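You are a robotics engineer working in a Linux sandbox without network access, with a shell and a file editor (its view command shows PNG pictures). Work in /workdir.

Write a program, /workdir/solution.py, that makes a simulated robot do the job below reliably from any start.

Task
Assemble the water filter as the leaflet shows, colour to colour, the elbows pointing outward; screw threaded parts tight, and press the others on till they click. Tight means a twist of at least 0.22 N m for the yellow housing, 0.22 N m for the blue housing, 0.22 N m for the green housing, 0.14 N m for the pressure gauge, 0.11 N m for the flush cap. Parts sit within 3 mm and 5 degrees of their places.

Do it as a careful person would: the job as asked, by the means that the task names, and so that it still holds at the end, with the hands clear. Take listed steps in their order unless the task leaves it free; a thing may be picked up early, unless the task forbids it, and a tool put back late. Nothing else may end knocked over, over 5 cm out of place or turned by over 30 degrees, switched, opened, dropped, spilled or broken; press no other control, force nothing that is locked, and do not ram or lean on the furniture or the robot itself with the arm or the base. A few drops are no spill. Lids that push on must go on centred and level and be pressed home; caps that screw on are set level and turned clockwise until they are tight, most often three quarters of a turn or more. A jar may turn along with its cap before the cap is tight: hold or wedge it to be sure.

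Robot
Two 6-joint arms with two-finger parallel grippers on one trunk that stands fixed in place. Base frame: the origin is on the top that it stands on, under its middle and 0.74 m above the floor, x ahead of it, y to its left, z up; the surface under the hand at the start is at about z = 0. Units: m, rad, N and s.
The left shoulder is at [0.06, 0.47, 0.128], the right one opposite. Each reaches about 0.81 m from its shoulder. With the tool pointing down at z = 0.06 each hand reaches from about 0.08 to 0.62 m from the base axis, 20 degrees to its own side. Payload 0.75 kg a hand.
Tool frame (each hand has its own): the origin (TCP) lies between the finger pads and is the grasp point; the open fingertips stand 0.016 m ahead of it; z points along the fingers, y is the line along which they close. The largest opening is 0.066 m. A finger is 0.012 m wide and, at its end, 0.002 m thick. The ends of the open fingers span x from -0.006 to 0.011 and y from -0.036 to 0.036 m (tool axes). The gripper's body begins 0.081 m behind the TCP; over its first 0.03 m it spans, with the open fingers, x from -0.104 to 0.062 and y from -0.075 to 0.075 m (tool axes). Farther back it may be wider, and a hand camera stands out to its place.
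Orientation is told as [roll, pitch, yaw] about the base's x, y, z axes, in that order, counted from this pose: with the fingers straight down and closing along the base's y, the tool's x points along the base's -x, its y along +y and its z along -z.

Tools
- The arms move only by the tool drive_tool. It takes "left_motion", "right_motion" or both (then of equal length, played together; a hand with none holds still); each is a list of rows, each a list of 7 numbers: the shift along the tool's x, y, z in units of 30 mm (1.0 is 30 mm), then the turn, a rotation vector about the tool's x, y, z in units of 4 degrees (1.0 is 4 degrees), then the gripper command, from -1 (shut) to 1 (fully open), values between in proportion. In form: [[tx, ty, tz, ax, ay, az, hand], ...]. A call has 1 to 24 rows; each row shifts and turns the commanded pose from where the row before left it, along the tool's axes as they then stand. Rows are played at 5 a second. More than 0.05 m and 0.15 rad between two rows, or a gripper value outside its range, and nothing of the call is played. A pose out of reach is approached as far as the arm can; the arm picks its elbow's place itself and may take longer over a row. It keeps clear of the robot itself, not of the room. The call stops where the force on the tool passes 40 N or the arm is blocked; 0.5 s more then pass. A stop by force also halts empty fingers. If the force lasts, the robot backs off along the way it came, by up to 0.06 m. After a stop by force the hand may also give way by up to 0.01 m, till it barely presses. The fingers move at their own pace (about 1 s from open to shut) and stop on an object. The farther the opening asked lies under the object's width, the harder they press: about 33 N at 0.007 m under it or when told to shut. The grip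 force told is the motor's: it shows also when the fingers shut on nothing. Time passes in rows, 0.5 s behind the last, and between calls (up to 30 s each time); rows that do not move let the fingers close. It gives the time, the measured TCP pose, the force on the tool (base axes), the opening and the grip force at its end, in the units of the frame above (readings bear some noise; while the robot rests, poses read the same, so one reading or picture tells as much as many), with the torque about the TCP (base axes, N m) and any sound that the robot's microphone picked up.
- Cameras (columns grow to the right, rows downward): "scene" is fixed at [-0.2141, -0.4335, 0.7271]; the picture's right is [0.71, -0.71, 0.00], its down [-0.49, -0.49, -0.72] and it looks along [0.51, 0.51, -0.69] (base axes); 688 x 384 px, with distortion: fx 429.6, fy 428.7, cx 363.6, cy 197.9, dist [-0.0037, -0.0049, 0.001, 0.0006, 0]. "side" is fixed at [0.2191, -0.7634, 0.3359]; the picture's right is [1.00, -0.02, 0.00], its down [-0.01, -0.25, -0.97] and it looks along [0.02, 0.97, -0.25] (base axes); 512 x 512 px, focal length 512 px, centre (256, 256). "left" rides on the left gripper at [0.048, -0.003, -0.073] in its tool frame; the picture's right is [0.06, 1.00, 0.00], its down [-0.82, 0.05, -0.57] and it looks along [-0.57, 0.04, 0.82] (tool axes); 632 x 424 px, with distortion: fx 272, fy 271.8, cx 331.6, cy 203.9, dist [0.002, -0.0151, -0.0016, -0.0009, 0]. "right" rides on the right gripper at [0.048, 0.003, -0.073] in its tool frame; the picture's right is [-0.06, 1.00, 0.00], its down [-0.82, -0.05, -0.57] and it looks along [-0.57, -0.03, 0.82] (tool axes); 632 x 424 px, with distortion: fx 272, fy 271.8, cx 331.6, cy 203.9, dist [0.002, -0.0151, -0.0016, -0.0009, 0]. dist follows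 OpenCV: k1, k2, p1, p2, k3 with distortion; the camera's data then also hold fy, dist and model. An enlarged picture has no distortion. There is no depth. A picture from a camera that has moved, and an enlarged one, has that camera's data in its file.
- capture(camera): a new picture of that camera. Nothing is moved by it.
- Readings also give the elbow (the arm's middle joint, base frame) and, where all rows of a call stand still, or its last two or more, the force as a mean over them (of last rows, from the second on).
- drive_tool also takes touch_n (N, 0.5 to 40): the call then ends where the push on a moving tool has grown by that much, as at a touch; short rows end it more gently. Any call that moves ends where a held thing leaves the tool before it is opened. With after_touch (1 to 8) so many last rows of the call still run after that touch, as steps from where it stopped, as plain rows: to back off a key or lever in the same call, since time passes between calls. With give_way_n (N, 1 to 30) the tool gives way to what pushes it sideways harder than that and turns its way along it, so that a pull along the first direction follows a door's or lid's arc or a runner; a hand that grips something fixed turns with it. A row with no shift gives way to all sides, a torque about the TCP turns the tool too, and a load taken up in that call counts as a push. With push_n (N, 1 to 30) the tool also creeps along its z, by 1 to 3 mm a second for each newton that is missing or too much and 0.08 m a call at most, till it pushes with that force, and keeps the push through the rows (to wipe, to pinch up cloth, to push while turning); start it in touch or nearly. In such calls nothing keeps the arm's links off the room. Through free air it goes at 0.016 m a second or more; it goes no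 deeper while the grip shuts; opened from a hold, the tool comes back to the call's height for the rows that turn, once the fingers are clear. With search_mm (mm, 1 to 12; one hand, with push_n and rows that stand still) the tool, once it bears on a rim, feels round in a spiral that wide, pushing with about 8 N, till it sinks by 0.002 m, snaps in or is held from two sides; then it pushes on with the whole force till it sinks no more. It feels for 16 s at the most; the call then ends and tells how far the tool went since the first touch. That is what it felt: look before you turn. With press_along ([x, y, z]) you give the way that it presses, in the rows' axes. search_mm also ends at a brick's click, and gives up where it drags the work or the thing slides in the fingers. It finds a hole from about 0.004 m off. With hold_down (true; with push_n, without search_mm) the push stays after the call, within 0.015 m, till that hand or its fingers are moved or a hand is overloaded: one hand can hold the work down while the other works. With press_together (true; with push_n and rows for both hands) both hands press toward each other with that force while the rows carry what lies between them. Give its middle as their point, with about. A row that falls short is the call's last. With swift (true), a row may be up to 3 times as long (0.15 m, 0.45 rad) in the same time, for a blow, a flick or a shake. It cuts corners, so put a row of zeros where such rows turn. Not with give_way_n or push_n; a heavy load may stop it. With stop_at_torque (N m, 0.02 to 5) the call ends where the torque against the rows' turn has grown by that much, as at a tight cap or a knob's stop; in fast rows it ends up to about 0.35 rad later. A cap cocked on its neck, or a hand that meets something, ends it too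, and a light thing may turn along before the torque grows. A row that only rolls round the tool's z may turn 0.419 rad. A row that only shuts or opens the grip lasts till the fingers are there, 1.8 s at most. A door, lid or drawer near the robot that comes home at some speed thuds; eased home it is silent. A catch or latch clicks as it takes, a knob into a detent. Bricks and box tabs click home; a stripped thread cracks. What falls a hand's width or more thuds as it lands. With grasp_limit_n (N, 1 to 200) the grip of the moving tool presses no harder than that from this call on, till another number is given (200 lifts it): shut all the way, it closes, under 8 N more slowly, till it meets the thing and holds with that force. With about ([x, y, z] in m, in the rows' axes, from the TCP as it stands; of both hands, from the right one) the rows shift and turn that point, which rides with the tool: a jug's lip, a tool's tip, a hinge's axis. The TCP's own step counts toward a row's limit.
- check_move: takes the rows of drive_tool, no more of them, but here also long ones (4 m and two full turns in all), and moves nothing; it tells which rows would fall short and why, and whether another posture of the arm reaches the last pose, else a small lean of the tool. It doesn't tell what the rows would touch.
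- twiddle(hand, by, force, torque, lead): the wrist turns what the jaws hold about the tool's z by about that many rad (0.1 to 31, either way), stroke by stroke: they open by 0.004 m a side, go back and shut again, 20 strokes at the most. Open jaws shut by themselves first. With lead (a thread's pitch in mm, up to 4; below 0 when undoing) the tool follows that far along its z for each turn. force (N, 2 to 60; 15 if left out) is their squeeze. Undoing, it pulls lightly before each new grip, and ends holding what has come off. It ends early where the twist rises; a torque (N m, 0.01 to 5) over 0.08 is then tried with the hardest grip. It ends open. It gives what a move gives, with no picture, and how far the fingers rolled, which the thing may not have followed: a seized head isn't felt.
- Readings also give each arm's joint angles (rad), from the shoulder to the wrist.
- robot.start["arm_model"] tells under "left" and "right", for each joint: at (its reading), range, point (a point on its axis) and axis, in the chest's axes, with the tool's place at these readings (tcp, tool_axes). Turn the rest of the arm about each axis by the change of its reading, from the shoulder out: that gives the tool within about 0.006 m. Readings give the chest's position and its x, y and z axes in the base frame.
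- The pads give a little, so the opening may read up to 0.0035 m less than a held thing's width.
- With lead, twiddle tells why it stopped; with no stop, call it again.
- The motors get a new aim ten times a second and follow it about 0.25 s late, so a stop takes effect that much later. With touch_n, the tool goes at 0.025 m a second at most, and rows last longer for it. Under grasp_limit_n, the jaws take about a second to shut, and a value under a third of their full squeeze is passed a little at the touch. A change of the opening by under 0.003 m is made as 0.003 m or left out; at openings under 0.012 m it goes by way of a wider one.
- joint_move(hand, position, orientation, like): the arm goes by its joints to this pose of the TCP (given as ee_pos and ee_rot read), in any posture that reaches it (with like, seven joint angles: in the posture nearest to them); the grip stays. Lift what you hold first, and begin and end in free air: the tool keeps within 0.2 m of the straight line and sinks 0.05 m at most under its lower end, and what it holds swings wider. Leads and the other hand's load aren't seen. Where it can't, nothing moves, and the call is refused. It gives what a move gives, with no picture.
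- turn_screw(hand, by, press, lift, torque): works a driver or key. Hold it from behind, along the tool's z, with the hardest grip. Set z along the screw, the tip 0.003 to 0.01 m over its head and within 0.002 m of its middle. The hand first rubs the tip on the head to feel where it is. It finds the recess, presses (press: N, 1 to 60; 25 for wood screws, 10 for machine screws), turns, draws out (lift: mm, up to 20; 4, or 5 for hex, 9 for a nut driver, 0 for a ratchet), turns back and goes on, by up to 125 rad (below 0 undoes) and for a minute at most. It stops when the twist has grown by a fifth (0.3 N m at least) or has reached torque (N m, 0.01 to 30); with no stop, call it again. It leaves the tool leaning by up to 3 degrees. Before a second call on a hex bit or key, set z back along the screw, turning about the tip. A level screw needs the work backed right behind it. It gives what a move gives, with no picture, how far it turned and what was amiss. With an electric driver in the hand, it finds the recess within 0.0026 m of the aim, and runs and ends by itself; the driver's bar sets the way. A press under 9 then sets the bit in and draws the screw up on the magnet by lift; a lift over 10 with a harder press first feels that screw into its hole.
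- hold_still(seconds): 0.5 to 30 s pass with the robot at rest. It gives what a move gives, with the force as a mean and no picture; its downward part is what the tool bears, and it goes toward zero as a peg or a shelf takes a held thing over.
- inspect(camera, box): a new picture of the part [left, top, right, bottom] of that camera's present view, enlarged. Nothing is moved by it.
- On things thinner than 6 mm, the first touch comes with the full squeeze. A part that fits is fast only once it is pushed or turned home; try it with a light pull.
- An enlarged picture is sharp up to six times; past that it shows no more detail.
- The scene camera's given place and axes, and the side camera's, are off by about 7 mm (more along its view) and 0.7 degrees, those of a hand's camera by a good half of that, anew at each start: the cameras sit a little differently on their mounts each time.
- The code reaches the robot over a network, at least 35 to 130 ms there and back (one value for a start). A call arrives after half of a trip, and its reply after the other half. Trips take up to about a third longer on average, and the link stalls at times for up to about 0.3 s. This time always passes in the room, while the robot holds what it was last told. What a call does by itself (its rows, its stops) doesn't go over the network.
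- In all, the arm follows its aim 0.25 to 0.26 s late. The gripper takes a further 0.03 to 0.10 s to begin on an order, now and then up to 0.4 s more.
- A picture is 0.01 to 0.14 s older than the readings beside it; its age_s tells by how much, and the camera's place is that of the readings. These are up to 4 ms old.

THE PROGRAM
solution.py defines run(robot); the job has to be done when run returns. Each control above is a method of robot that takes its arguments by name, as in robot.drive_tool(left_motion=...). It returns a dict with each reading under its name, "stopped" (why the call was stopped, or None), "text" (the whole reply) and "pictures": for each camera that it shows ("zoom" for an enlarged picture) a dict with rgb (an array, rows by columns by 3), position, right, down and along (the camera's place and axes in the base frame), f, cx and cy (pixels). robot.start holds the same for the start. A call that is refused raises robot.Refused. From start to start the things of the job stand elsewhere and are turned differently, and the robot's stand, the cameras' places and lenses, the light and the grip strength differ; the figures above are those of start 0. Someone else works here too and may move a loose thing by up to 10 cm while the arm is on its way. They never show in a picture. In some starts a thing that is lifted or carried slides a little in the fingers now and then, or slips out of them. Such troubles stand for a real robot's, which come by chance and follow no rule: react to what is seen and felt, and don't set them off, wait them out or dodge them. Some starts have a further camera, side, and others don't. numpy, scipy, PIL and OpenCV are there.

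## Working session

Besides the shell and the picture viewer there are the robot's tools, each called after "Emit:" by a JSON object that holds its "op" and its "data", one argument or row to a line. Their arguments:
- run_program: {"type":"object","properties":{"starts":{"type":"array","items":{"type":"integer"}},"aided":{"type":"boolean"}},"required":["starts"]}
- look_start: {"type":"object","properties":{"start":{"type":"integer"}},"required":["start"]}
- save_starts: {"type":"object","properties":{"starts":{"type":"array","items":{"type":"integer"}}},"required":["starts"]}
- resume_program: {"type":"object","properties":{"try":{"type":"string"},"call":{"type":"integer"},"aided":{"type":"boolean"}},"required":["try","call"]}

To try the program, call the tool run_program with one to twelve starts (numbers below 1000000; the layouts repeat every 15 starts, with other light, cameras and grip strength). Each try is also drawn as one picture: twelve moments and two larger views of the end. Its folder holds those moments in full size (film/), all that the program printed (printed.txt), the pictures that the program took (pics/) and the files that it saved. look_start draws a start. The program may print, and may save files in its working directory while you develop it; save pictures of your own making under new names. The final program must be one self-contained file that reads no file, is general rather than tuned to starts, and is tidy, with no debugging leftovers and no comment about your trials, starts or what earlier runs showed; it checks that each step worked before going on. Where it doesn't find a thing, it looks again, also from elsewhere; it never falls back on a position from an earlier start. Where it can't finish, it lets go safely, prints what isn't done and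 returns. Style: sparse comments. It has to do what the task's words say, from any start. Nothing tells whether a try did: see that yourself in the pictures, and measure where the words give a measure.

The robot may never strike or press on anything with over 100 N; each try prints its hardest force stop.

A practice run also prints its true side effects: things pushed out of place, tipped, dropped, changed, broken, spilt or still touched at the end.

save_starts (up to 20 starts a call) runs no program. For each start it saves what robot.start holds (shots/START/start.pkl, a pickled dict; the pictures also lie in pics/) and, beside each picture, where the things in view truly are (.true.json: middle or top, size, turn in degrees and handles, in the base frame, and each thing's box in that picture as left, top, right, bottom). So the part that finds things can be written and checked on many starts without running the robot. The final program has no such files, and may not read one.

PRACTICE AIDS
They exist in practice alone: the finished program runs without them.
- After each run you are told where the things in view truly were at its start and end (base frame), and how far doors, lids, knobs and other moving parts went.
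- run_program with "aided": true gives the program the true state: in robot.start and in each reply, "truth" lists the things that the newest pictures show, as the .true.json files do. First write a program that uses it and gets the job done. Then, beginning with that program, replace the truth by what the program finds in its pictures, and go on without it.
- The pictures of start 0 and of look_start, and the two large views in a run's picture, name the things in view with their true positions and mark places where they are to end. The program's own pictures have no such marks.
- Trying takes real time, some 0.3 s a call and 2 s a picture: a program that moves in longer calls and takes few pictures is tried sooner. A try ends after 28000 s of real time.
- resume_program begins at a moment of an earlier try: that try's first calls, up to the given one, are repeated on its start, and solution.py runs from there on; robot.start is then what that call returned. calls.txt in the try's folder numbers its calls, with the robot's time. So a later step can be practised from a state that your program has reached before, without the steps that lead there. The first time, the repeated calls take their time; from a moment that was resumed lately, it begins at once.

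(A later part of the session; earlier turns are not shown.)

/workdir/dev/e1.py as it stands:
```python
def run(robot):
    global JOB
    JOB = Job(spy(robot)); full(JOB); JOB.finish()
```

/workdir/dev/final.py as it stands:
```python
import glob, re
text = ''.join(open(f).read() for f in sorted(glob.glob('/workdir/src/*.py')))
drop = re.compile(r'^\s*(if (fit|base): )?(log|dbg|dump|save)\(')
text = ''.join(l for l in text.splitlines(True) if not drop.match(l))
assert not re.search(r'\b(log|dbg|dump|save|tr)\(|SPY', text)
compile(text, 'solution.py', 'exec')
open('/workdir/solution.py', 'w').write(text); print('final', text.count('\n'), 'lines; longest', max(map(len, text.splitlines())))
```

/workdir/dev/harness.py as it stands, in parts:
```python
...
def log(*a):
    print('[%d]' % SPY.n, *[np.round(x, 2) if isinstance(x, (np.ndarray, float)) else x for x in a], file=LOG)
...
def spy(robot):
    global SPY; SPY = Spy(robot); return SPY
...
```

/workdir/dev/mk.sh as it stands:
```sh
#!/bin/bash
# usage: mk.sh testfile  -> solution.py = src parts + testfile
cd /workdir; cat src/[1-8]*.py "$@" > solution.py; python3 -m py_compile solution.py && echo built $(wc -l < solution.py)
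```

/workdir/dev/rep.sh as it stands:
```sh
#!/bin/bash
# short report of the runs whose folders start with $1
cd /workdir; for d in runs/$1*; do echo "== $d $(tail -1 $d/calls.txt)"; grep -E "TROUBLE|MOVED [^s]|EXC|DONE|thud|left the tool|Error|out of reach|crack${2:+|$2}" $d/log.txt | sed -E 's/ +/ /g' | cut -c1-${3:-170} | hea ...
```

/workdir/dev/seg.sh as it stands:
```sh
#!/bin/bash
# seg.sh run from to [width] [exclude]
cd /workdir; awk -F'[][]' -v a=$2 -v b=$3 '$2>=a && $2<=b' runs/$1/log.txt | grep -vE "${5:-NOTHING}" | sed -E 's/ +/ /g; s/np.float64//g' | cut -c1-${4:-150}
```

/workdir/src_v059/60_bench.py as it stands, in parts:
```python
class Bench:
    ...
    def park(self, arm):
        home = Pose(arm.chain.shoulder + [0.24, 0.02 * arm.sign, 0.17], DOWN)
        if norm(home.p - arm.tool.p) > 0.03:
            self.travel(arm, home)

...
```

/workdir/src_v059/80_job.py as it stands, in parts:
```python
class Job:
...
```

Emit:
{"op": "run_program", "data": {
  "starts": [27,28,29]
}}

```text
start 27: the program ran to its end; ended at 1850 s after 1137 calls; force stops 0; side effects: none; picture: runs/059_start27/film.png
truly, at the start (base frame, m): seal ring middle [0.407, 0.108, 0.029], turned -84.0 degrees; seal ring middle [0.416, 0.02, 0.029], turned -84.0 degrees; seal ring middle [0.425, -0.068, 0.029], turned -84.0 degrees; yellow cartridge middle [0.387, 0.294, 0.05], turned -90.0 degrees; yellow housing middle [0.501, -0.281, 0.063], turned -108.0 degrees; vent cap middle [0.113, -0.05, 0.009], turned -96.0 degrees; blue cartridge middle [0.45, 0.347, 0.05], turned -78.0 degrees; blue housing middle [0.409, -0.157, 0.063], turned -79.0 degrees; vent cap middle [0.199, -0.168, 0.009], turned -110.0 degrees; green cartridge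 middle [0.442, 0.234, 0.05], turned -120.0 degrees; green housing middle [0.31, -0.216, 0.063], turned -112.0 degrees; vent cap middle [0.148, -0.158, 0.009], turned -81.0 degrees; orange elbow middle [0.264, 0.307, 0.019], turned -178.0 degrees; teal elbow middle [0.301, 0.383, 0.019], turned -7.0 degrees; tap grip middle [0.32, 0.244, 0.015], turned 16.0 degrees; pressure gauge middle [0.141, 0.196, 0.016], turned -112.0 degrees
truly, at the end (base frame, m): seal ring middle [0.313, 0.132, 0.038], turned -140.0 degrees; seal ring middle [0.313, 0.04, 0.038], turned -156.0 degrees; seal ring middle [0.312, -0.052, 0.038], turned -30.0 degrees; yellow cartridge middle [0.312, 0.132, 0.086], turned -89.0 degrees; yellow housing middle [0.312, 0.132, 0.103], turned 124.0 degrees; vent cap middle [0.312, 0.132, 0.165], turned -65.0 degrees; blue cartridge middle [0.312, 0.04, 0.086], turned -121.0 degrees; blue housing middle [0.312, 0.04, 0.103], turned 119.0 degrees; vent cap middle [0.312, 0.04, 0.165], turned -125.0 degrees; green cartridge middle [0.312, -0.052, 0.086], turned -179.0 degrees; green housing middle [0.312, -0.052, 0.103], turned 50.0 degrees; vent cap middle [0.312, -0.052, 0.165], turned -95.0 degrees; orange elbow middle [0.24, 0.17, 0.055], turned -89.0 degrees; teal elbow middle [0.24, -0.09, 0.055], turned -91.0 degrees; tap grip middle [0.24, 0.102, 0.051], turned 91.0 degrees; pressure gauge middle [0.24, 0.04, 0.052], turned 7.0 degrees
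yellow housing: it is not where it was
flush cap: it is not where it was
The filter is assembled.

start 28: the program ran to its end; ended at 1490 s after 923 calls; force stops 0; side effects: none; picture: runs/059_start28/film.png
truly, at the start (base frame, m): seal ring middle [0.421, 0.099, 0.029], turned -82.0 degrees; seal ring middle [0.434, 0.012, 0.029], turned -82.0 degrees; seal ring middle [0.446, -0.075, 0.029], turned -82.0 degrees; yellow cartridge middle [0.333, 0.393, 0.05], turned -97.0 degrees; yellow housing middle [0.548, -0.145, 0.063], turned -52.0 degrees; vent cap middle [0.138, -0.09, 0.009], turned -77.0 degrees; blue cartridge middle [0.261, 0.336, 0.05], turned -122.0 degrees; blue housing middle [0.42, -0.178, 0.063], turned -98.0 degrees; vent cap middle [0.146, -0.15, 0.009], turned -59.0 degrees; green cartridge middle [0.401, 0.24, 0.05], turned -76.0 degrees; green housing middle [0.332, -0.225, 0.063], turned -98.0 degrees; vent cap middle [0.318, -0.16, 0.009], turned -101.0 degrees; orange elbow middle [0.415, 0.172, 0.019], turned -161.0 degrees; teal elbow middle [0.398, 0.335, 0.019], turned 6.0 degrees; tap grip middle [0.161, 0.165, 0.015], turned 12.0 degrees; pressure gauge middle [0.124, 0.26, 0.016], turned -73.0 degrees
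truly, at the end (base frame, m): seal ring middle [0.311, 0.132, 0.038], turned -134.0 degrees; seal ring middle [0.312, 0.04, 0.038], turned -153.0 degrees; seal ring middle [0.312, -0.052, 0.038], turned -32.0 degrees; yellow cartridge middle [0.312, 0.132, 0.086], turned -157.0 degrees; yellow housing middle [0.312, 0.132, 0.103], turned -166.0 degrees; vent cap middle [0.312, 0.132, 0.165], turned -47.0 degrees; blue cartridge middle [0.312, 0.04, 0.086], turned -152.0 degrees; blue housing middle [0.312, 0.04, 0.103], turned 115.0 degrees; vent cap middle [0.312, -0.052, 0.165], turned -74.0 degrees; green cartridge middle [0.312, -0.052, 0.086], turned -136.0 degrees; green housing middle [0.312, -0.052, 0.103], turned 65.0 degrees; vent cap middle [0.312, 0.04, 0.165], turned -88.0 degrees; orange elbow middle [0.239, 0.17, 0.055], turned -89.0 degrees; teal elbow middle [0.24, -0.09, 0.055], turned -92.0 degrees; tap grip middle [0.24, 0.102, 0.051], turned 91.0 degrees; pressure gauge middle [0.24, 0.04, 0.052], turned 44.0 degrees
The filter is assembled.

start 29: the program ran to its end; ended at 1640 s after 1062 calls; force stops 0; side effects: none; picture: runs/059_start29/film.png
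truly, at the start (base frame, m): seal ring middle [0.419, 0.086, 0.029], turned -90.0 degrees; seal ring middle [0.42, -0.002, 0.029], turned -90.0 degrees; seal ring middle [0.42, -0.09, 0.029], turned -90.0 degrees; yellow cartridge middle [0.377, 0.339, 0.05], turned -108.0 degrees; yellow housing middle [0.512, -0.228, 0.063], turned -119.0 degrees; vent cap middle [0.141, -0.097, 0.009], turned -60.0 degrees; blue cartridge middle [0.425, 0.394, 0.05], turned -87.0 degrees; blue housing middle [0.424, -0.222, 0.063], turned -87.0 degrees; vent cap middle [0.195, -0.162, 0.009], turned -107.0 degrees; green cartridge middle [0.385, 0.244, 0.05], turned -113.0 degrees; green housing middle [0.338, -0.213, 0.063], turned -110.0 degrees; vent cap middle [0.139, -0.183, 0.009], turned -110.0 degrees; orange elbow middle [0.295, 0.265, 0.019], turned 170.0 degrees; teal elbow middle [0.447, 0.26, 0.019], turned -8.0 degrees; tap grip middle [0.125, 0.131, 0.015], turned -15.0 degrees; pressure gauge middle [0.219, 0.32, 0.016], turned -112.0 degrees
truly, at the end (base frame, m): seal ring middle [0.312, 0.132, 0.038], turned -142.0 degrees; seal ring middle [0.312, 0.04, 0.038], turned -27.0 degrees; seal ring middle [0.311, -0.052, 0.038], turned -33.0 degrees; yellow cartridge middle [0.312, 0.132, 0.086], turned 156.0 degrees; yellow housing middle [0.312, 0.132, 0.103], turned 126.0 degrees; vent cap middle [0.312, 0.132, 0.165], turned -31.0 degrees; blue cartridge middle [0.311, 0.04, 0.086], turned -134.0 degrees; blue housing middle [0.311, 0.04, 0.103], turned 153.0 degrees; vent cap middle [0.311, 0.04, 0.165], turned -108.0 degrees; green cartridge middle [0.311, -0.052, 0.086], turned 157.0 degrees; green housing middle [0.311, -0.052, 0.103], turned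 54.0 degrees; vent cap middle [0.311, -0.052, 0.165], turned -129.0 degrees; orange elbow middle [0.24, 0.17, 0.055], turned -89.0 degrees; teal elbow middle [0.239, -0.09, 0.055], turned -91.0 degrees; tap grip middle [0.24, 0.102, 0.051], turned 90.0 degrees; pressure gauge middle [0.239, 0.04, 0.052], turned -26.0 degrees
The filter is assembled.
```

```bash
cd /workdir; cp -r src src_v059; cp solution.py dev/final_059.txt; ls runs | tail -4; ls runs/059_start27 runs/059_start27/film; df -h . | tail -1
```

```text
058_start21
059_start27
059_start28
059_start29
runs/059_start27:
calls.txt
film
film.png
pics
printed.txt
solution.py

runs/059_start27/film:
00_0s.png
01_47s.png
02_100s.png
03_166s.png
04_263s.png
05_412s.png
06_680s.png
07_839s.png
08_1032s.png
09_1270s.png
10_1564s.png
11_1850s.png
/dev/vda        252G  5.6G   76G   7% /
```

View /workdir/runs/059_start27/film.png

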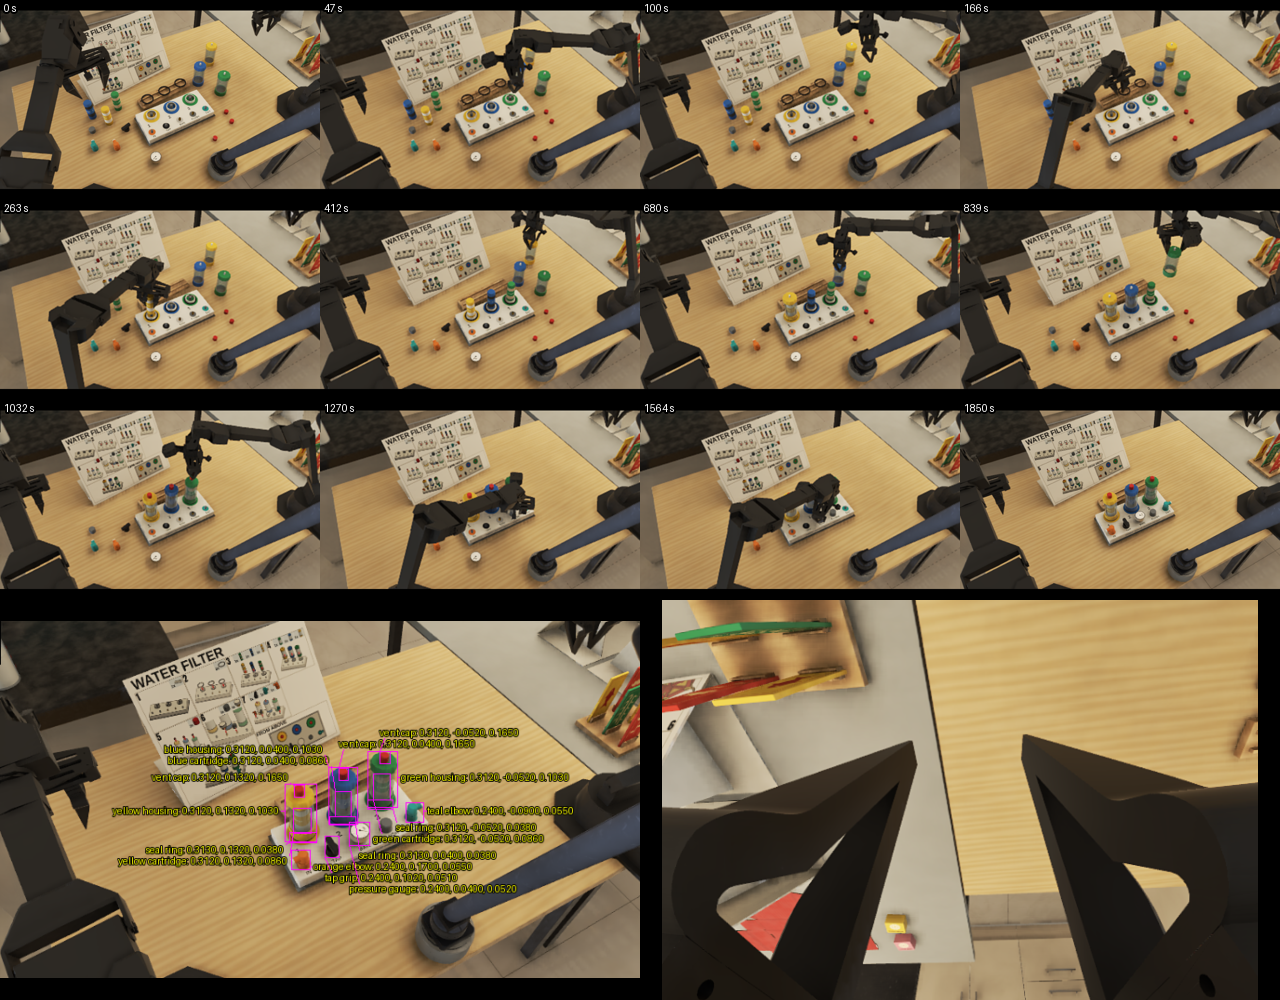

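```bash
cd /workdir; dev/mk.sh dev/harness.py dev/exp.py dev/e1.py
```

```text
built 1835
```

Emit:
{"op": "run_program", "data": {
  "starts": [30,31,32,33,34,35,36,37,38,39],
  "aided": true
}}

```text
start 30: the program ran to its end; ended at 1494 s after 1011 calls; force stops 0; side effects: none; picture: runs/060_start30/film.png
truly, at the start (base frame, m): seal ring middle [0.322, 0.096, 0.029], turned -92.0 degrees; seal ring middle [0.318, 0.008, 0.029], turned -92.0 degrees; seal ring middle [0.315, -0.08, 0.029], turned -92.0 degrees; yellow cartridge middle [0.307, 0.317, 0.05], turned -81.0 degrees; yellow housing middle [0.441, -0.24, 0.063], turned -72.0 degrees; vent cap middle [0.102, -0.147, 0.009], turned -88.0 degrees; blue cartridge middle [0.285, 0.393, 0.05], turned -59.0 degrees; blue housing middle [0.333, -0.197, 0.063], turned -58.0 degrees; vent cap middle [0.169, -0.155, 0.009], turned -122.0 degrees; green cartridge middle [0.348, 0.255, 0.05], turned -99.0 degrees; green housing middle [0.239, -0.239, 0.063], turned -88.0 degrees; vent cap middle [0.109, -0.245, 0.009], turned -108.0 degrees; orange elbow middle [0.29, 0.249, 0.019], turned -155.0 degrees; teal elbow middle [0.128, 0.314, 0.019], turned 6.0 degrees; tap grip middle [0.189, 0.277, 0.015], turned -37.0 degrees; pressure gauge middle [0.04, 0.329, 0.016], turned -70.0 degrees
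truly, at the end (base frame, m): seal ring middle [0.214, 0.131, 0.038], turned -155.0 degrees; seal ring middle [0.212, 0.039, 0.038], turned -170.0 degrees; seal ring middle [0.212, -0.053, 0.038], turned -20.0 degrees; yellow cartridge middle [0.213, 0.13, 0.087], turned -96.0 degrees; yellow housing middle [0.213, 0.13, 0.103], turned 0.0 degrees; vent cap middle [0.212, 0.038, 0.165], turned -104.0 degrees; blue cartridge middle [0.212, 0.038, 0.087], turned -120.0 degrees; blue housing middle [0.212, 0.038, 0.103], turned 120.0 degrees; vent cap middle [0.213, 0.13, 0.165], turned -137.0 degrees; green cartridge middle [0.212, -0.054, 0.086], turned -131.0 degrees; green housing middle [0.212, -0.054, 0.103], turned 67.0 degrees; vent cap middle [0.212, -0.054, 0.165], turned -109.0 degrees; orange elbow middle [0.141, 0.169, 0.055], turned -90.0 degrees; teal elbow middle [0.139, -0.091, 0.055], turned -92.0 degrees; tap grip middle [0.141, 0.101, 0.051], turned 90.0 degrees; pressure gauge middle [0.14, 0.039, 0.052], turned -117.0 degrees
The filter is assembled.

start 31: the program ran to its end; ended at 1540 s after 1006 calls; force stops 0; side effects: none; picture: runs/060_start31/film.png
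truly, at the start (base frame, m): seal ring middle [0.421, 0.106, 0.029], turned -91.0 degrees; seal ring middle [0.42, 0.018, 0.029], turned -91.0 degrees; seal ring middle [0.418, -0.07, 0.029], turned -91.0 degrees; yellow cartridge middle [0.438, 0.328, 0.05], turned -97.0 degrees; yellow housing middle [0.426, -0.273, 0.063], turned -107.0 degrees; vent cap middle [0.155, -0.08, 0.009], turned -75.0 degrees; blue cartridge middle [0.344, 0.391, 0.05], turned -95.0 degrees; blue housing middle [0.437, -0.164, 0.063], turned -84.0 degrees; vent cap middle [0.148, -0.19, 0.009], turned -118.0 degrees; green cartridge middle [0.448, 0.265, 0.05], turned -92.0 degrees; green housing middle [0.318, -0.204, 0.063], turned -99.0 degrees; vent cap middle [0.189, -0.236, 0.009], turned -116.0 degrees; orange elbow middle [0.354, 0.271, 0.019], turned 154.0 degrees; teal elbow middle [0.318, 0.33, 0.019], turned -18.0 degrees; tap grip middle [0.153, 0.207, 0.015], turned -31.0 degrees; pressure gauge middle [0.202, 0.346, 0.016], turned -88.0 degrees
truly, at the end (base frame, m): seal ring middle [0.312, 0.132, 0.038], turned -139.0 degrees; seal ring middle [0.311, 0.04, 0.038], turned -156.0 degrees; seal ring middle [0.311, -0.052, 0.038], turned -28.0 degrees; yellow cartridge middle [0.312, 0.132, 0.086], turned -80.0 degrees; yellow housing middle [0.312, 0.132, 0.103], turned 124.0 degrees; vent cap middle [0.312, 0.132, 0.165], turned -59.0 degrees; blue cartridge middle [0.312, 0.04, 0.086], turned -139.0 degrees; blue housing middle [0.312, 0.04, 0.103], turned 115.0 degrees; vent cap middle [0.312, 0.04, 0.165], turned -133.0 degrees; green cartridge middle [0.311, -0.052, 0.086], turned -167.0 degrees; green housing middle [0.311, -0.052, 0.103], turned 65.0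 degrees; vent cap middle [0.311, -0.052, 0.165], turned -113.0 degrees; orange elbow middle [0.24, 0.17, 0.055], turned -89.0 degrees; teal elbow middle [0.239, -0.09, 0.055], turned -91.0 degrees; tap grip middle [0.24, 0.102, 0.051], turned 91.0 degrees; pressure gauge middle [0.24, 0.04, 0.052], turned 29.0 degrees
The filter is assembled.

start 32: the program ran to its end; ended at 1707 s after 1065 calls; force stops 0; side effects: none; picture: runs/060_start32/film.png
truly, at the start (base frame, m): seal ring middle [0.428, 0.116, 0.029], turned -91.0 degrees; seal ring middle [0.426, 0.028, 0.029], turned -91.0 degrees; seal ring middle [0.425, -0.06, 0.029], turned -91.0 degrees; yellow cartridge middle [0.397, 0.316, 0.05], turned -78.0 degrees; yellow housing middle [0.453, -0.302, 0.063], turned -56.0 degrees; vent cap middle [0.216, -0.155, 0.009], turned -74.0 degrees; blue cartridge middle [0.488, 0.315, 0.05], turned -90.0 degrees; blue housing middle [0.408, -0.178, 0.063], turned -106.0 degrees; vent cap middle [0.164, -0.188, 0.009], turned -54.0 degrees; green cartridge middle [0.471, 0.259, 0.05], turned -76.0 degrees; green housing middle [0.31, -0.196, 0.063], turned -79.0 degrees; vent cap middle [0.295, -0.311, 0.009], turned -70.0 degrees; orange elbow middle [0.406, 0.228, 0.019], turned 157.0 degrees; teal elbow middle [0.312, 0.316, 0.019], turned 3.0 degrees; tap grip middle [0.228, 0.239, 0.015], turned -12.0 degrees; pressure gauge middle [0.146, 0.249, 0.016], turned -79.0 degrees
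truly, at the end (base frame, m): seal ring middle [0.311, 0.132, 0.038], turned -141.0 degrees; seal ring middle [0.312, 0.04, 0.038], turned -153.0 degrees; seal ring middle [0.312, -0.053, 0.038], turned 152.0 degrees; yellow cartridge middle [0.312, 0.132, 0.086], turned -108.0 degrees; yellow housing middle [0.312, 0.132, 0.103], turned -170.0 degrees; vent cap middle [0.312, 0.132, 0.165], turned -45.0 degrees; blue cartridge middle [0.312, 0.04, 0.086], turned -45.0 degrees; blue housing middle [0.312, 0.04, 0.103], turned 119.0 degrees; vent cap middle [0.312, 0.04, 0.165], turned -68.0 degrees; green cartridge middle [0.311, -0.052, 0.086], turned -152.0 degrees; green housing middle [0.311, -0.052, 0.103], turned 85.0 degrees; vent cap middle [0.311, -0.052, 0.165], turned -56.0 degrees; orange elbow middle [0.24, 0.17, 0.055], turned -89.0 degrees; teal elbow middle [0.239, -0.09, 0.055], turned -91.0 degrees; tap grip middle [0.24, 0.102, 0.051], turned 89.0 degrees; pressure gauge middle [0.24, 0.04, 0.052], turned 37.0 degrees
seal ring on the green neck: the fingers missed it
The filter is assembled.

start 33: the program ran to its end; ended at 1720 s after 1098 calls; force stops 0; side effects: none; picture: runs/060_start33/film.png
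truly, at the start (base frame, m): seal ring middle [0.407, 0.071, 0.029], turned -89.0 degrees; seal ring middle [0.409, -0.017, 0.029], turned -89.0 degrees; seal ring middle [0.41, -0.105, 0.029], turned -89.0 degrees; yellow cartridge middle [0.378, 0.265, 0.05], turned -91.0 degrees; yellow housing middle [0.448, -0.307, 0.063], turned -109.0 degrees; vent cap middle [0.196, -0.171, 0.009], turned -98.0 degrees; blue cartridge middle [0.511, 0.38, 0.05], turned -69.0 degrees; blue housing middle [0.409, -0.188, 0.063], turned -98.0 degrees; vent cap middle [0.153, -0.207, 0.009], turned -81.0 degrees; green cartridge middle [0.411, 0.198, 0.05], turned -87.0 degrees; green housing middle [0.309, -0.214, 0.063], turned -106.0 degrees; vent cap middle [0.15, -0.283, 0.009], turned -118.0 degrees; orange elbow middle [0.418, 0.143, 0.019], turned 178.0 degrees; teal elbow middle [0.313, 0.256, 0.019], turned -33.0 degrees; tap grip middle [0.227, 0.265, 0.015], turned 19.0 degrees; pressure gauge middle [0.158, 0.226, 0.016], turned -91.0 degrees
truly, at the end (base frame, m): seal ring middle [0.311, 0.133, 0.038], turned -140.0 degrees; seal ring middle [0.312, 0.041, 0.038], turned -24.0 degrees; seal ring middle [0.312, -0.05, 0.038], turned -36.0 degrees; yellow cartridge middle [0.311, 0.134, 0.087], turned -103.0 degrees; yellow housing middle [0.311, 0.134, 0.103], turned 126.0 degrees; vent cap middle [0.311, 0.134, 0.165], turned -71.0 degrees; blue cartridge middle [0.312, 0.042, 0.086], turned -115.0 degrees; blue housing middle [0.312, 0.042, 0.103], turned 112.0 degrees; vent cap middle [0.312, 0.042, 0.165], turned -96.0 degrees; green cartridge middle [0.312, -0.05, 0.086], turned -116.0 degrees; green housing middle [0.312, -0.05, 0.103], turned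 58.0 degrees; vent cap middle [0.312, -0.05, 0.165], turned -116.0 degrees; orange elbow middle [0.239, 0.171, 0.055], turned -89.0 degrees; teal elbow middle [0.24, -0.089, 0.055], turned -91.0 degrees; tap grip middle [0.239, 0.103, 0.051], turned 91.0 degrees; pressure gauge middle [0.24, 0.041, 0.052], turned 29.0 degrees
yellow housing: it does not screw down tight
yellow housing: it does not screw down tight
The filter is assembled.

start 34: the program ran to its end; ended at 1701 s after 1061 calls; force stops 0; side effects: none; picture: runs/060_start34/film.png
truly, at the start (base frame, m): seal ring middle [0.445, 0.124, 0.029], turned -93.0 degrees; seal ring middle [0.44, 0.036, 0.029], turned -93.0 degrees; seal ring middle [0.436, -0.052, 0.029], turned -93.0 degrees; yellow cartridge middle [0.516, 0.308, 0.05], turned -56.0 degrees; yellow housing middle [0.413, -0.29, 0.063], turned -59.0 degrees; vent cap middle [0.178, -0.155, 0.009], turned -88.0 degrees; blue cartridge middle [0.382, 0.419, 0.05], turned -112.0 degrees; blue housing middle [0.435, -0.158, 0.063], turned -64.0 degrees; vent cap middle [0.207, -0.216, 0.009], turned -75.0 degrees; green cartridge middle [0.403, 0.246, 0.05], turned -118.0 degrees; green housing middle [0.311, -0.192, 0.063], turned -85.0 degrees; vent cap middle [0.149, -0.273, 0.009], turned -57.0 degrees; orange elbow middle [0.337, 0.238, 0.019], turned 174.0 degrees; teal elbow middle [0.273, 0.341, 0.019], turned -7.0 degrees; tap grip middle [0.209, 0.29, 0.015], turned 27.0 degrees; pressure gauge middle [0.144, 0.337, 0.016], turned -117.0 degrees
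truly, at the end (base frame, m): seal ring middle [0.312, 0.133, 0.038], turned -139.0 degrees; seal ring middle [0.312, 0.041, 0.038], turned -156.0 degrees; seal ring middle [0.312, -0.052, 0.038], turned -26.0 degrees; yellow cartridge middle [0.312, 0.133, 0.086], turned -83.0 degrees; yellow housing middle [0.312, 0.133, 0.103], turned 157.0 degrees; vent cap middle [0.312, 0.133, 0.165], turned -72.0 degrees; blue cartridge middle [0.312, 0.041, 0.086], turned -158.0 degrees; blue housing middle [0.312, 0.041, 0.103], turned 147.0 degrees; vent cap middle [0.312, 0.041, 0.165], turned -75.0 degrees; green cartridge middle [0.312, -0.051, 0.086], turned -176.0 degrees; green housing middle [0.312, -0.051, 0.103], turned 78.0 degrees; vent cap middle [0.312, -0.051, 0.165], turned -57.0 degrees; orange elbow middle [0.24, 0.171, 0.055], turned -91.0 degrees; teal elbow middle [0.24, -0.089, 0.055], turned -91.0 degrees; tap grip middle [0.24, 0.103, 0.051], turned 91.0 degrees; flush cap middle [0.24, -0.021, 0.047], turned -18.0 degrees
The filter is assembled.

start 35: the program ran to its end; ended at 1446 s after 930 calls; force stops 0; side effects: none; picture: runs/060_start35/film.png
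truly, at the start (base frame, m): seal ring middle [0.415, 0.117, 0.029], turned -88.0 degrees; seal ring middle [0.417, 0.029, 0.029], turned -88.0 degrees; seal ring middle [0.42, -0.059, 0.029], turned -88.0 degrees; yellow cartridge middle [0.425, 0.337, 0.05], turned -86.0 degrees; yellow housing middle [0.499, -0.182, 0.063], turned -95.0 degrees; vent cap middle [0.139, -0.113, 0.009], turned -117.0 degrees; blue cartridge middle [0.31, 0.397, 0.05], turned -74.0 degrees; blue housing middle [0.41, -0.219, 0.063], turned -107.0 degrees; vent cap middle [0.324, -0.239, 0.009], turned -59.0 degrees; green cartridge middle [0.421, 0.244, 0.05], turned -66.0 degrees; green housing middle [0.313, -0.175, 0.063], turned -112.0 degrees; vent cap middle [0.181, -0.253, 0.009], turned -55.0 degrees; orange elbow middle [0.316, 0.299, 0.019], turned -176.0 degrees; teal elbow middle [0.199, 0.328, 0.019], turned 18.0 degrees; tap grip middle [0.344, 0.241, 0.015], turned 7.0 degrees; pressure gauge middle [0.158, 0.221, 0.016], turned -63.0 degrees
truly, at the end (base frame, m): seal ring middle [0.312, 0.133, 0.038], turned -156.0 degrees; seal ring middle [0.313, 0.042, 0.038], turned -152.0 degrees; seal ring middle [0.312, -0.051, 0.038], turned -28.0 degrees; yellow cartridge middle [0.312, 0.133, 0.087], turned -130.0 degrees; yellow housing middle [0.312, 0.133, 0.103], turned 116.0 degrees; vent cap middle [0.312, 0.133, 0.165], turned -87.0 degrees; blue cartridge middle [0.312, 0.041, 0.087], turned -117.0 degrees; blue housing middle [0.312, 0.041, 0.103], turned 103.0 degrees; vent cap middle [0.312, 0.041, 0.165], turned -45.0 degrees; green cartridge middle [0.312, -0.051, 0.086], turned -125.0 degrees; green housing middle [0.312, -0.051, 0.103], turned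 51.0 degrees; vent cap middle [0.312, -0.051, 0.165], turned -55.0 degrees; orange elbow middle [0.24, 0.172, 0.055], turned -91.0 degrees; teal elbow middle [0.24, -0.088, 0.055], turned -90.0 degrees; tap grip middle [0.24, 0.104, 0.051], turned 90.0 degrees; pressure gauge middle [0.24, 0.042, 0.052], turned 54.0 degrees
The filter is assembled.

start 36: the program ran to its end; ended at 1491 s after 967 calls; force stops 0; side effects: none; picture: runs/060_start36/film.png
truly, at the start (base frame, m): seal ring middle [0.422, 0.154, 0.029], turned -77.0 degrees; seal ring middle [0.442, 0.068, 0.029], turned -77.0 degrees; seal ring middle [0.461, -0.018, 0.029], turned -77.0 degrees; yellow cartridge middle [0.403, 0.361, 0.05], turned -109.0 degrees; yellow housing middle [0.545, -0.158, 0.063], turned -74.0 degrees; vent cap middle [0.154, -0.083, 0.009], turned -65.0 degrees; blue cartridge middle [0.264, 0.342, 0.05], turned -124.0 degrees; blue housing middle [0.454, -0.214, 0.063], turned -113.0 degrees; vent cap middle [0.368, -0.246, 0.009], turned -98.0 degrees; green cartridge middle [0.484, 0.233, 0.05], turned -83.0 degrees; green housing middle [0.337, -0.183, 0.063], turned -62.0 degrees; vent cap middle [0.24, -0.167, 0.009], turned -70.0 degrees; orange elbow middle [0.307, 0.28, 0.019], turned -157.0 degrees; teal elbow middle [0.413, 0.257, 0.019], turned 25.0 degrees; tap grip middle [0.16, 0.16, 0.015], turned 11.0 degrees; pressure gauge middle [0.131, 0.238, 0.016], turned -120.0 degrees
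truly, at the end (base frame, m): seal ring middle [0.311, 0.132, 0.038], turned -140.0 degrees; seal ring middle [0.312, 0.04, 0.038], turned -156.0 degrees; seal ring middle [0.311, -0.052, 0.038], turned -28.0 degrees; yellow cartridge middle [0.312, 0.132, 0.086], turned -155.0 degrees; yellow housing middle [0.312, 0.132, 0.103], turned 158.0 degrees; vent cap middle [0.312, 0.132, 0.165], turned -50.0 degrees; blue cartridge middle [0.312, 0.04, 0.086], turned -155.0 degrees; blue housing middle [0.312, 0.04, 0.103], turned 111.0 degrees; vent cap middle [0.312, -0.052, 0.165], turned -66.0 degrees; green cartridge middle [0.312, -0.052, 0.086], turned -158.0 degrees; green housing middle [0.312, -0.052, 0.103], turned 102.0 degrees; vent cap middle [0.312, 0.04, 0.165], turned -70.0 degrees; orange elbow middle [0.24, 0.17, 0.055], turned -89.0 degrees; teal elbow middle [0.239, -0.09, 0.055], turned -90.0 degrees; tap grip middle [0.24, 0.102, 0.051], turned 90.0 degrees; pressure gauge middle [0.24, 0.04, 0.052], turned -3.0 degrees
The filter is assembled.

start 37: the program ran to its end; ended at 1525 s after 1001 calls; force stops 0; side effects: none; picture: runs/060_start37/film.png
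truly, at the start (base frame, m): seal ring middle [0.442, 0.184, 0.029], turned -85.0 degrees; seal ring middle [0.449, 0.096, 0.029], turned -85.0 degrees; seal ring middle [0.456, 0.009, 0.029], turned -85.0 degrees; yellow cartridge middle [0.384, 0.266, 0.05], turned -100.0 degrees; yellow housing middle [0.409, -0.278, 0.063], turned -113.0 degrees; vent cap middle [0.161, -0.107, 0.009], turned -109.0 degrees; blue cartridge middle [0.501, 0.378, 0.05], turned -117.0 degrees; blue housing middle [0.483, -0.098, 0.063], turned -79.0 degrees; vent cap middle [0.179, -0.238, 0.009], turned -94.0 degrees; green cartridge middle [0.456, 0.267, 0.05], turned -74.0 degrees; green housing middle [0.35, -0.172, 0.063], turned -111.0 degrees; vent cap middle [0.304, -0.31, 0.009], turned -127.0 degrees; orange elbow middle [0.32, 0.277, 0.019], turned 165.0 degrees; teal elbow middle [0.324, 0.355, 0.019], turned -9.0 degrees; tap grip middle [0.218, 0.266, 0.015], turned 10.0 degrees; pressure gauge middle [0.106, 0.29, 0.016], turned -117.0 degrees
truly, at the end (base frame, m): seal ring middle [0.311, 0.132, 0.038], turned -148.0 degrees; seal ring middle [0.31, -0.051, 0.038], turned -137.0 degrees; seal ring middle [0.312, 0.04, 0.038], turned -154.0 degrees; yellow cartridge middle [0.312, 0.132, 0.086], turned -141.0 degrees; yellow housing middle [0.312, 0.132, 0.103], turned 126.0 degrees; vent cap middle [0.312, 0.132, 0.165], turned -78.0 degrees; blue cartridge middle [0.311, 0.04, 0.086], turned -160.0 degrees; blue housing middle [0.311, 0.04, 0.103], turned 116.0 degrees; vent cap middle [0.311, 0.04, 0.165], turned -93.0 degrees; green cartridge middle [0.311, -0.052, 0.086], turned -130.0 degrees; green housing middle [0.311, -0.052, 0.103], turned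 52.0 degrees; vent cap middle [0.311, -0.052, 0.165], turned -96.0 degrees; orange elbow middle [0.24, 0.171, 0.055], turned -88.0 degrees; teal elbow middle [0.239, -0.089, 0.055], turned -90.0 degrees; tap grip middle [0.24, 0.103, 0.051], turned 90.0 degrees; pressure gauge middle [0.239, 0.041, 0.052], turned -28.0 degrees
The filter is assembled.

start 38: the program ran to its end; ended at 1532 s after 965 calls; force stops 1, the hardest at 40 N; side effects: none; picture: runs/060_start38/film.png
truly, at the start (base frame, m): seal ring middle [0.422, 0.083, 0.029], turned -94.0 degrees; seal ring middle [0.415, -0.005, 0.029], turned -94.0 degrees; seal ring middle [0.409, -0.092, 0.029], turned -94.0 degrees; yellow cartridge middle [0.39, 0.348, 0.05], turned -54.0 degrees; yellow housing middle [0.449, -0.277, 0.063], turned -111.0 degrees; vent cap middle [0.196, -0.196, 0.009], turned -91.0 degrees; blue cartridge middle [0.435, 0.418, 0.05], turned -114.0 degrees; blue housing middle [0.409, -0.193, 0.063], turned -79.0 degrees; vent cap middle [0.191, -0.155, 0.009], turned -111.0 degrees; green cartridge middle [0.444, 0.162, 0.05], turned -84.0 degrees; green housing middle [0.321, -0.217, 0.063], turned -85.0 degrees; vent cap middle [0.244, -0.198, 0.009], turned -75.0 degrees; orange elbow middle [0.324, 0.252, 0.019], turned -177.0 degrees; teal elbow middle [0.458, 0.253, 0.019], turned -23.0 degrees; tap grip middle [0.138, 0.156, 0.015], turned 24.0 degrees; pressure gauge middle [0.15, 0.347, 0.016], turned -99.0 degrees
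truly, at the end (base frame, m): seal ring middle [0.311, 0.132, 0.038], turned -145.0 degrees; seal ring middle [0.312, 0.04, 0.038], turned -153.0 degrees; seal ring middle [0.311, -0.052, 0.038], turned -34.0 degrees; yellow cartridge middle [0.312, 0.132, 0.086], turned -70.0 degrees; yellow housing middle [0.312, 0.132, 0.103], turned 118.0 degrees; vent cap middle [0.312, -0.052, 0.165], turned -91.0 degrees; blue cartridge middle [0.312, 0.04, 0.086], turned -174.0 degrees; blue housing middle [0.312, 0.04, 0.103], turned 148.0 degrees; vent cap middle [0.312, 0.132, 0.165], turned -56.0 degrees; green cartridge middle [0.312, -0.052, 0.086], turned -143.0 degrees; green housing middle [0.312, -0.052, 0.103], turned 79.0 degrees; vent cap middle [0.312, 0.04, 0.165], turned -45.0 degrees; orange elbow middle [0.239, 0.17, 0.055], turned -90.0 degrees; teal elbow middle [0.24, -0.09, 0.055], turned -89.0 degrees; tap grip middle [0.24, 0.102, 0.051], turned 90.0 degrees; pressure gauge middle [0.24, 0.04, 0.052], turned -160.0 degrees
The filter is assembled.

start 39: the program ran to its end; ended at 1578 s after 1019 calls; force stops 0; side effects: none; picture: runs/060_start39/film.png
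truly, at the start (base frame, m): seal ring middle [0.469, 0.162, 0.029], turned -97.0 degrees; seal ring middle [0.459, 0.074, 0.029], turned -97.0 degrees; seal ring middle [0.449, -0.013, 0.029], turned -97.0 degrees; yellow cartridge middle [0.433, 0.334, 0.05], turned -84.0 degrees; yellow housing middle [0.41, -0.27, 0.063], turned -71.0 degrees; vent cap middle [0.137, -0.116, 0.009], turned -97.0 degrees; blue cartridge middle [0.523, 0.296, 0.05], turned -95.0 degrees; blue housing middle [0.423, -0.12, 0.063], turned -73.0 degrees; vent cap middle [0.262, -0.245, 0.009], turned -114.0 degrees; green cartridge middle [0.402, 0.262, 0.05], turned -98.0 degrees; green housing middle [0.324, -0.21, 0.063], turned -106.0 degrees; vent cap middle [0.212, -0.286, 0.009], turned -60.0 degrees; orange elbow middle [0.331, 0.255, 0.019], turned -173.0 degrees; teal elbow middle [0.354, 0.352, 0.019], turned -14.0 degrees; tap grip middle [0.136, 0.164, 0.015], turned -12.0 degrees; pressure gauge middle [0.177, 0.255, 0.016], turned -67.0 degrees
truly, at the end (base frame, m): seal ring middle [0.312, -0.052, 0.038], turned -139.0 degrees; seal ring middle [0.312, 0.132, 0.038], turned -137.0 degrees; seal ring middle [0.313, 0.04, 0.038], turned -158.0 degrees; yellow cartridge middle [0.312, 0.131, 0.086], turned -115.0 degrees; yellow housing middle [0.312, 0.131, 0.103], turned 145.0 degrees; vent cap middle [0.312, 0.131, 0.165], turned -81.0 degrees; blue cartridge middle [0.312, 0.039, 0.086], turned -140.0 degrees; blue housing middle [0.312, 0.039, 0.103], turned 122.0 degrees; vent cap middle [0.312, 0.039, 0.165], turned -99.0 degrees; green cartridge middle [0.311, -0.053, 0.086], turned -157.0 degrees; green housing middle [0.311, -0.053, 0.103], turned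 59.0 degrees; vent cap middle [0.311, -0.053, 0.165], turned -45.0 degrees; orange elbow middle [0.24, 0.17, 0.055], turned -91.0 degrees; teal elbow middle [0.239, -0.09, 0.055], turned -92.0 degrees; tap grip middle [0.24, 0.102, 0.051], turned 90.0 degrees; pressure gauge middle [0.24, 0.04, 0.052], turned 35.0 degrees
seal ring on the yellow neck: the hand was stopped
tap grip: it is not where it was
The filter is assembled.
```

```bash
cd /workdir; dev/rep.sh 060 "blocked" 150 8
```

```text
== runs/060_start30 1011 1494.2 s drive_tool
[1010] DONE 17
== runs/060_start31 1006 1540.3 s drive_tool
[1005] DONE 17
== runs/060_start32 1065 1707.3 s drive_tool
[158] TROUBLE seal ring on the green neck the fingers missed it [([0.427, -0.055, 0.029], -94.0, 0)]
[1064] DONE 17
== runs/060_start33 1098 1719.8 s drive_tool
[337] TROUBLE yellow housing it does not screw down tight [([0.311, 0.134, 0.103], 127.0, 0)]
[402] TROUBLE yellow housing it does not screw down tight [([0.311, 0.134, 0.103], 126.0, 0)]
[1096] DONE 17
== runs/060_start34 1061 1700.7 s drive_tool
[1060] DONE 17
== runs/060_start35 930 1446.2 s drive_tool
[929] DONE 17
== runs/060_start36 967 1491.3 s drive_tool
[966] DONE 17
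== runs/060_start37 1001 1525.2 s drive_tool
[999] DONE 17
== runs/060_start38 965 1532.2 s drive_tool
[964] DONE 17
== runs/060_start39 1019 1577.9 s drive_tool
[4] drive_tool stopped in row 21 (right hand): the arm was blocked; the commanded pose is now the measured one stopped in row 21 (right hand): the arm
[5] TROUBLE seal ring on the yellow neck the hand was stopped [([0.469, 0.162, 0.029], -97.0, 0), ([0.459, 0.074, 0.029], -97.0, 0), ([0.449, -0.013, 
[804] MOVED tap grip [0.163, 0.241, 0.015] 0 by 81.6 hand 93.86
[805] TROUBLE tap grip it is not where it was [([0.163, 0.241, 0.015], -11.0, 0)]
[1018] DONE 17
```

```bash
cd /workdir; awk '/STEP yellow housing/{v=1} /STEP blue housing/{v=0} v' runs/060_start30/log.txt | grep -E "turned|tighten|seated|stroke" | sed -E 's/ +/ /g' | cut -c1-120; echo; awk '/STEP yellow housing/{v=1} /STEP blue housing/{v=0} v' runs/060_start33/log.txt | grep -E "turned|seated|stroke|TROUBLE" | sed -E 's/ +/ /g' | cut -c1-120; echo; dev/seg.sh 060_start32 150 158 130 saved; echo; grep -B2 -A3 "passed its limit" runs/060_start38/log.txt | sed -E 's/ +/ /g' | cut -c1-130; head -9 runs/060_start39/calls.txt
```

```text
[230] stroke 2.04 1.4
[232] turned True 0.13 [-3.18 -0.42 4.55] [([0.213, 0.132, 0.108], -64.0, 0)]
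[239] turned True 0.1 [-0.51 0.99 3.09] [([0.213, 0.132, 0.108], -144.0, 0)]
[245] turned True 0.07 [-1.68 0.56 1.52] [([0.213, 0.132, 0.107], 136.0, 0)]
[252] turned True 0.13 [-0.84 0.45 -0.05] [([0.213, 0.132, 0.106], 55.0, 0)]
[262] turned True 0.13 [-1.99 0.18 -1.69] [([0.213, 0.132, 0.106], -24.0, 0)]
[269] turned True 0.05 [-0.12 1.09 -1.93] [([0.213, 0.132, 0.105], -107.0, 0)]
[280] turned True 0.09 [-1.35 0.85 -1.46] [([0.213, 0.132, 0.104], 172.0, 0)]
[286] turned True 0.13 [-1.23 0.5 -1.46] [([0.213, 0.132, 0.104], 91.0, 0)]
[293] turned True 0.08 [-1.81 0.47 -1.76] [([0.213, 0.132, 0.103], 10.0, 0)]
[302] turned False 0.12 [ 1.4 0.37 -0.36] [([0.213, 0.132, 0.103], 3.0, 0)]
[304] tighten 0.02 0.3 9.91
[305] tighten 0.03 0.4 10.7
[306] tighten 0.04 0.56 6.52
[307] tighten 0.06 0.46 20.5
[308] tighten 0.08 0.7 23.97
[309] tighten 0.09 0.76 32.13
[313] seated [ 0.78 -1.29 0.85 0. 0. -0. ] 105 0.8 [([0.213, 0.132, 0.103], 0.0, 0)]

[287] stroke 1.76 5.4
[290] turned True 0.1 [-1.95 0.74 5.63] [([0.311, 0.134, 0.106], -177.0, 0)]
[299] turned True 0.07 [-0.11 2.14 1.07] [([0.311, 0.134, 0.104], -126.0, 0)]
[308] turned False -0.03 [-4.28 3.95 -1.03] [([0.311, 0.134, 0.103], 134.0, 0)]
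[327] turned False 0.02 [-1.19 1.14 -0.4 ] [([0.311, 0.134, 0.103], 128.0, 0)]
[337] seated [-1.42 -0.19 4.71 0. -0. 0. ] 106 0.8 [([0.311, 0.134, 0.103], 127.0, 0)]
[337] TROUBLE yellow housing it does not screw down tight [([0.311, 0.134, 0.103], 127.0, 0)]
[390] stroke 1.25 4.9
[393] turned False 0.02 [0.05 1. 2.24] [([0.311, 0.134, 0.103], 126.0, 0)]
[402] seated [-0.45 -1.34 3.74 0. -0. 0. ] 103 0.78 [([0.311, 0.134, 0.103], 126.0, 0)]
[402] TROUBLE yellow housing it does not screw down tight [([0.311, 0.134, 0.103], 126.0, 0)]
[456] stroke 0.85 4.5
[459] turned False 0.0 [0.95 1.33 0.64] [([0.311, 0.134, 0.103], 126.0, 0)]
[468] seated [-0.13 -0.39 1.95 -0. -0. -0. ] 115 0.87 [([0.311, 0.134, 0.103], 126.0, 0)]

[150] lower [-1.18 1.36 0.91] [ 2.41 0.8 -4.57 2. 3.56 -1.56]
[151] see [-0.85 0.84 -0.69 -0. 0. -0. ] 90 0.92
[152] lower [-1.36 1.41 2.12] [ 2.11 0.95 -8.92 3.58 8.94 4.92]
[153] lower [ 1.81 -1.88 -2.1 ] [ -3.83 -4.08 14.78 -2.03 -13.79 -7.3 ]
[154] lower [-1.99 0.9 -1.69] [ 4.11 -3.61 12.52 -1.05 -10.03 0.53]
[155] lower [ 4.22 -1.68 -2.08] [ -4.37 12.72 -17.18 -8.89 7.61 -4.96]
[156] lower [-2.4 1.72 0.31] [ 4.87 -4.02 6.61 0.9 -4.76 3.05]
[157] lower [ 5.09 -6.1 -5.59] [-11.95 -4.13 26.55 -4.95 -21.42 -3.11]
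[158] shut 0.0 [ 0.42 0. 5.84 -0. 2.56 0. ]
[158] TROUBLE seal ring on the green neck the fingers missed it [([0.427, -0.055, 0.029], -94.0, 0)]

[957] push 4 0.0 0 [0.68 0.74 1.21] [-2.67 -4.66 14.42] [([0.24, -0.089, 0.056], -89.0, 2)]
[958] push 8 0.0 0 [0.79 0.84 1.02] [-1.96 -2.16 17.36] [([0.24, -0.089, 0.055], -89.0, 2)]
[959] drive_tool stopped in row 2 (right hand): the force on the tool passed its limit at 40 N (the readings are from after the st
[964] seated [ 0.43 0.28 -1.84 0. 0. 27.38] 96 0.55 [([0.24, -0.09, 0.055], -89.0, 0)]
[964] END teal elbow [([0.24, -0.09, 0.055], -89.0, 0)]
[964] DONE 17
1 0.8 s joint_move
2 1.8 s joint_move
3 3.6 s drive_tool
4 8.9 s drive_tool
5 10.1 s joint_move
6 14.0 s drive_tool
7 14.1 s capture
8 17.6 s drive_tool
9 17.7 s capture
```

Emit:
{"op": "save_starts", "data": {
  "starts": [39]
}}

```text
shots/39: start.pkl, pics/000_scene.true.json, pics/000_right.true.json, pics/000_left.true.json, pics/000_side.true.json
```

```bash
cd /workdir; python3 - <<'E'
import glob,re,numpy as np,collections
Zs=[];runs=collections.Counter();tot=collections.Counter()
for f in sorted(glob.glob('/workdir/runs/060*/log.txt')):
    prev=-9;step='';held=False;k=0
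    for l in open(f):
        if 'STEP' in l: step=l.split('STEP ')[1].split(' on ')[0].strip().split()[-1]; held=False
        if 'shut' in l:
            held=True
            if step=='ring': Zs.append(v[2])
        m=re.match(r'\[(\d+)\]\s+lower \[(.*?)\]',l)
        if m:
            c=int(m.group(1)); v=np.array(m.group(2).split(),float); k=k+1 if c==prev+1 else 1; prev=c
            if k==1: tot[step,held]+=1
            if k==6: runs[step,held]+=1
print(np.sort(Zs)); print({k:(runs[k],tot[k]) for k in tot})
E
cat > dev/e9.py <<'E'
def run(robot):
    global JOB
    JOB = Job(spy(robot)); b = JOB.bench; a = b.arms[1]
    log(robot.start['right_joint angles'], a.reply['right_joint angles'], a.aim)
    a.reset_aim = lambda: None
    try: b.park(a)
    except Trouble: pass
    log(a.reply['right_joint angles'], a.aim, a.told.p, a.force)
E
dev/mk.sh dev/harness.py dev/exp.py dev/e9.py
```

```text
[-5.59 -1.64 -1.63 -1.32 -1.25 -1.1  -1.   -0.91 -0.87 -0.81 -0.65 -0.63
 -0.59 -0.52 -0.5  -0.44 -0.29  0.14  0.28  0.44  0.54  0.56  0.64  0.73
  0.75  0.96  1.17  1.56  1.74  2.89  3.54]
{('ring', False): (4, 47), ('ring', True): (4, 34), ('cartridge', False): (0, 41), ('cartridge', True): (3, 46), ('housing', False): (0, 47), ('housing', True): (2, 126), ('cap', False): (0, 56), ('cap', True): (11, 195), ('gauge', False): (0, 17), ('gauge', True): (2, 136), ('grip', False): (0, 14), ('grip', True): (1, 22), ('elbow', False): (0, 28), ('elbow', True): (1, 70)}
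built 1840
```

Emit:
{"op": "run_program", "data": {
  "starts": [39],
  "aided": true
}}

```text
start 39: the program ran to its end; ended at 7 s after 3 calls; force stops 0; side effects: none; picture: runs/062_start39/film.png
truly, at the start (base frame, m): seal ring middle [0.469, 0.162, 0.029], turned -97.0 degrees; seal ring middle [0.459, 0.074, 0.029], turned -97.0 degrees; seal ring middle [0.449, -0.013, 0.029], turned -97.0 degrees; yellow cartridge middle [0.433, 0.334, 0.05], turned -84.0 degrees; yellow housing middle [0.41, -0.27, 0.063], turned -71.0 degrees; vent cap middle [0.137, -0.116, 0.009], turned -97.0 degrees; blue cartridge middle [0.523, 0.296, 0.05], turned -95.0 degrees; blue housing middle [0.423, -0.12, 0.063], turned -73.0 degrees; vent cap middle [0.262, -0.245, 0.009], turned -114.0 degrees; green cartridge middle [0.402, 0.262, 0.05], turned -98.0 degrees; green housing middle [0.324, -0.21, 0.063], turned -106.0 degrees; vent cap middle [0.212, -0.286, 0.009], turned -60.0 degrees; orange elbow middle [0.331, 0.255, 0.019], turned -173.0 degrees; teal elbow middle [0.354, 0.352, 0.019], turned -14.0 degrees; tap grip middle [0.136, 0.164, 0.015], turned -12.0 degrees; pressure gauge middle [0.177, 0.255, 0.016], turned -67.0 degrees
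truly, at the end (base frame, m): seal ring middle [0.469, 0.162, 0.029], turned -97.0 degrees; seal ring middle [0.459, 0.074, 0.029], turned -97.0 degrees; seal ring middle [0.449, -0.013, 0.029], turned -97.0 degrees; yellow cartridge middle [0.433, 0.334, 0.05], turned -84.0 degrees; yellow housing middle [0.41, -0.27, 0.063], turned -71.0 degrees; vent cap middle [0.137, -0.116, 0.009], turned -97.0 degrees; blue cartridge middle [0.523, 0.296, 0.05], turned -95.0 degrees; blue housing middle [0.423, -0.12, 0.063], turned -73.0 degrees; vent cap middle [0.262, -0.245, 0.009], turned -114.0 degrees; green cartridge middle [0.402, 0.262, 0.05], turned -98.0 degrees; green housing middle [0.324, -0.21, 0.063], turned -106.0 degrees; vent cap middle [0.212, -0.286, 0.009], turned -60.0 degrees; orange elbow middle [0.331, 0.255, 0.019], turned -173.0 degrees; teal elbow middle [0.354, 0.352, 0.019], turned -14.0 degrees; tap grip middle [0.136, 0.164, 0.015], turned -12.0 degrees; pressure gauge middle [0.177, 0.255, 0.016], turned -67.0 degrees
```

```bash
cd /workdir; cut -c1-200 runs/061_start39/log.txt; python3 dev/final.py
```

```text
final 1700 lines; longest 160cut: runs/061_start39/log.txt: No such file or directory
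```

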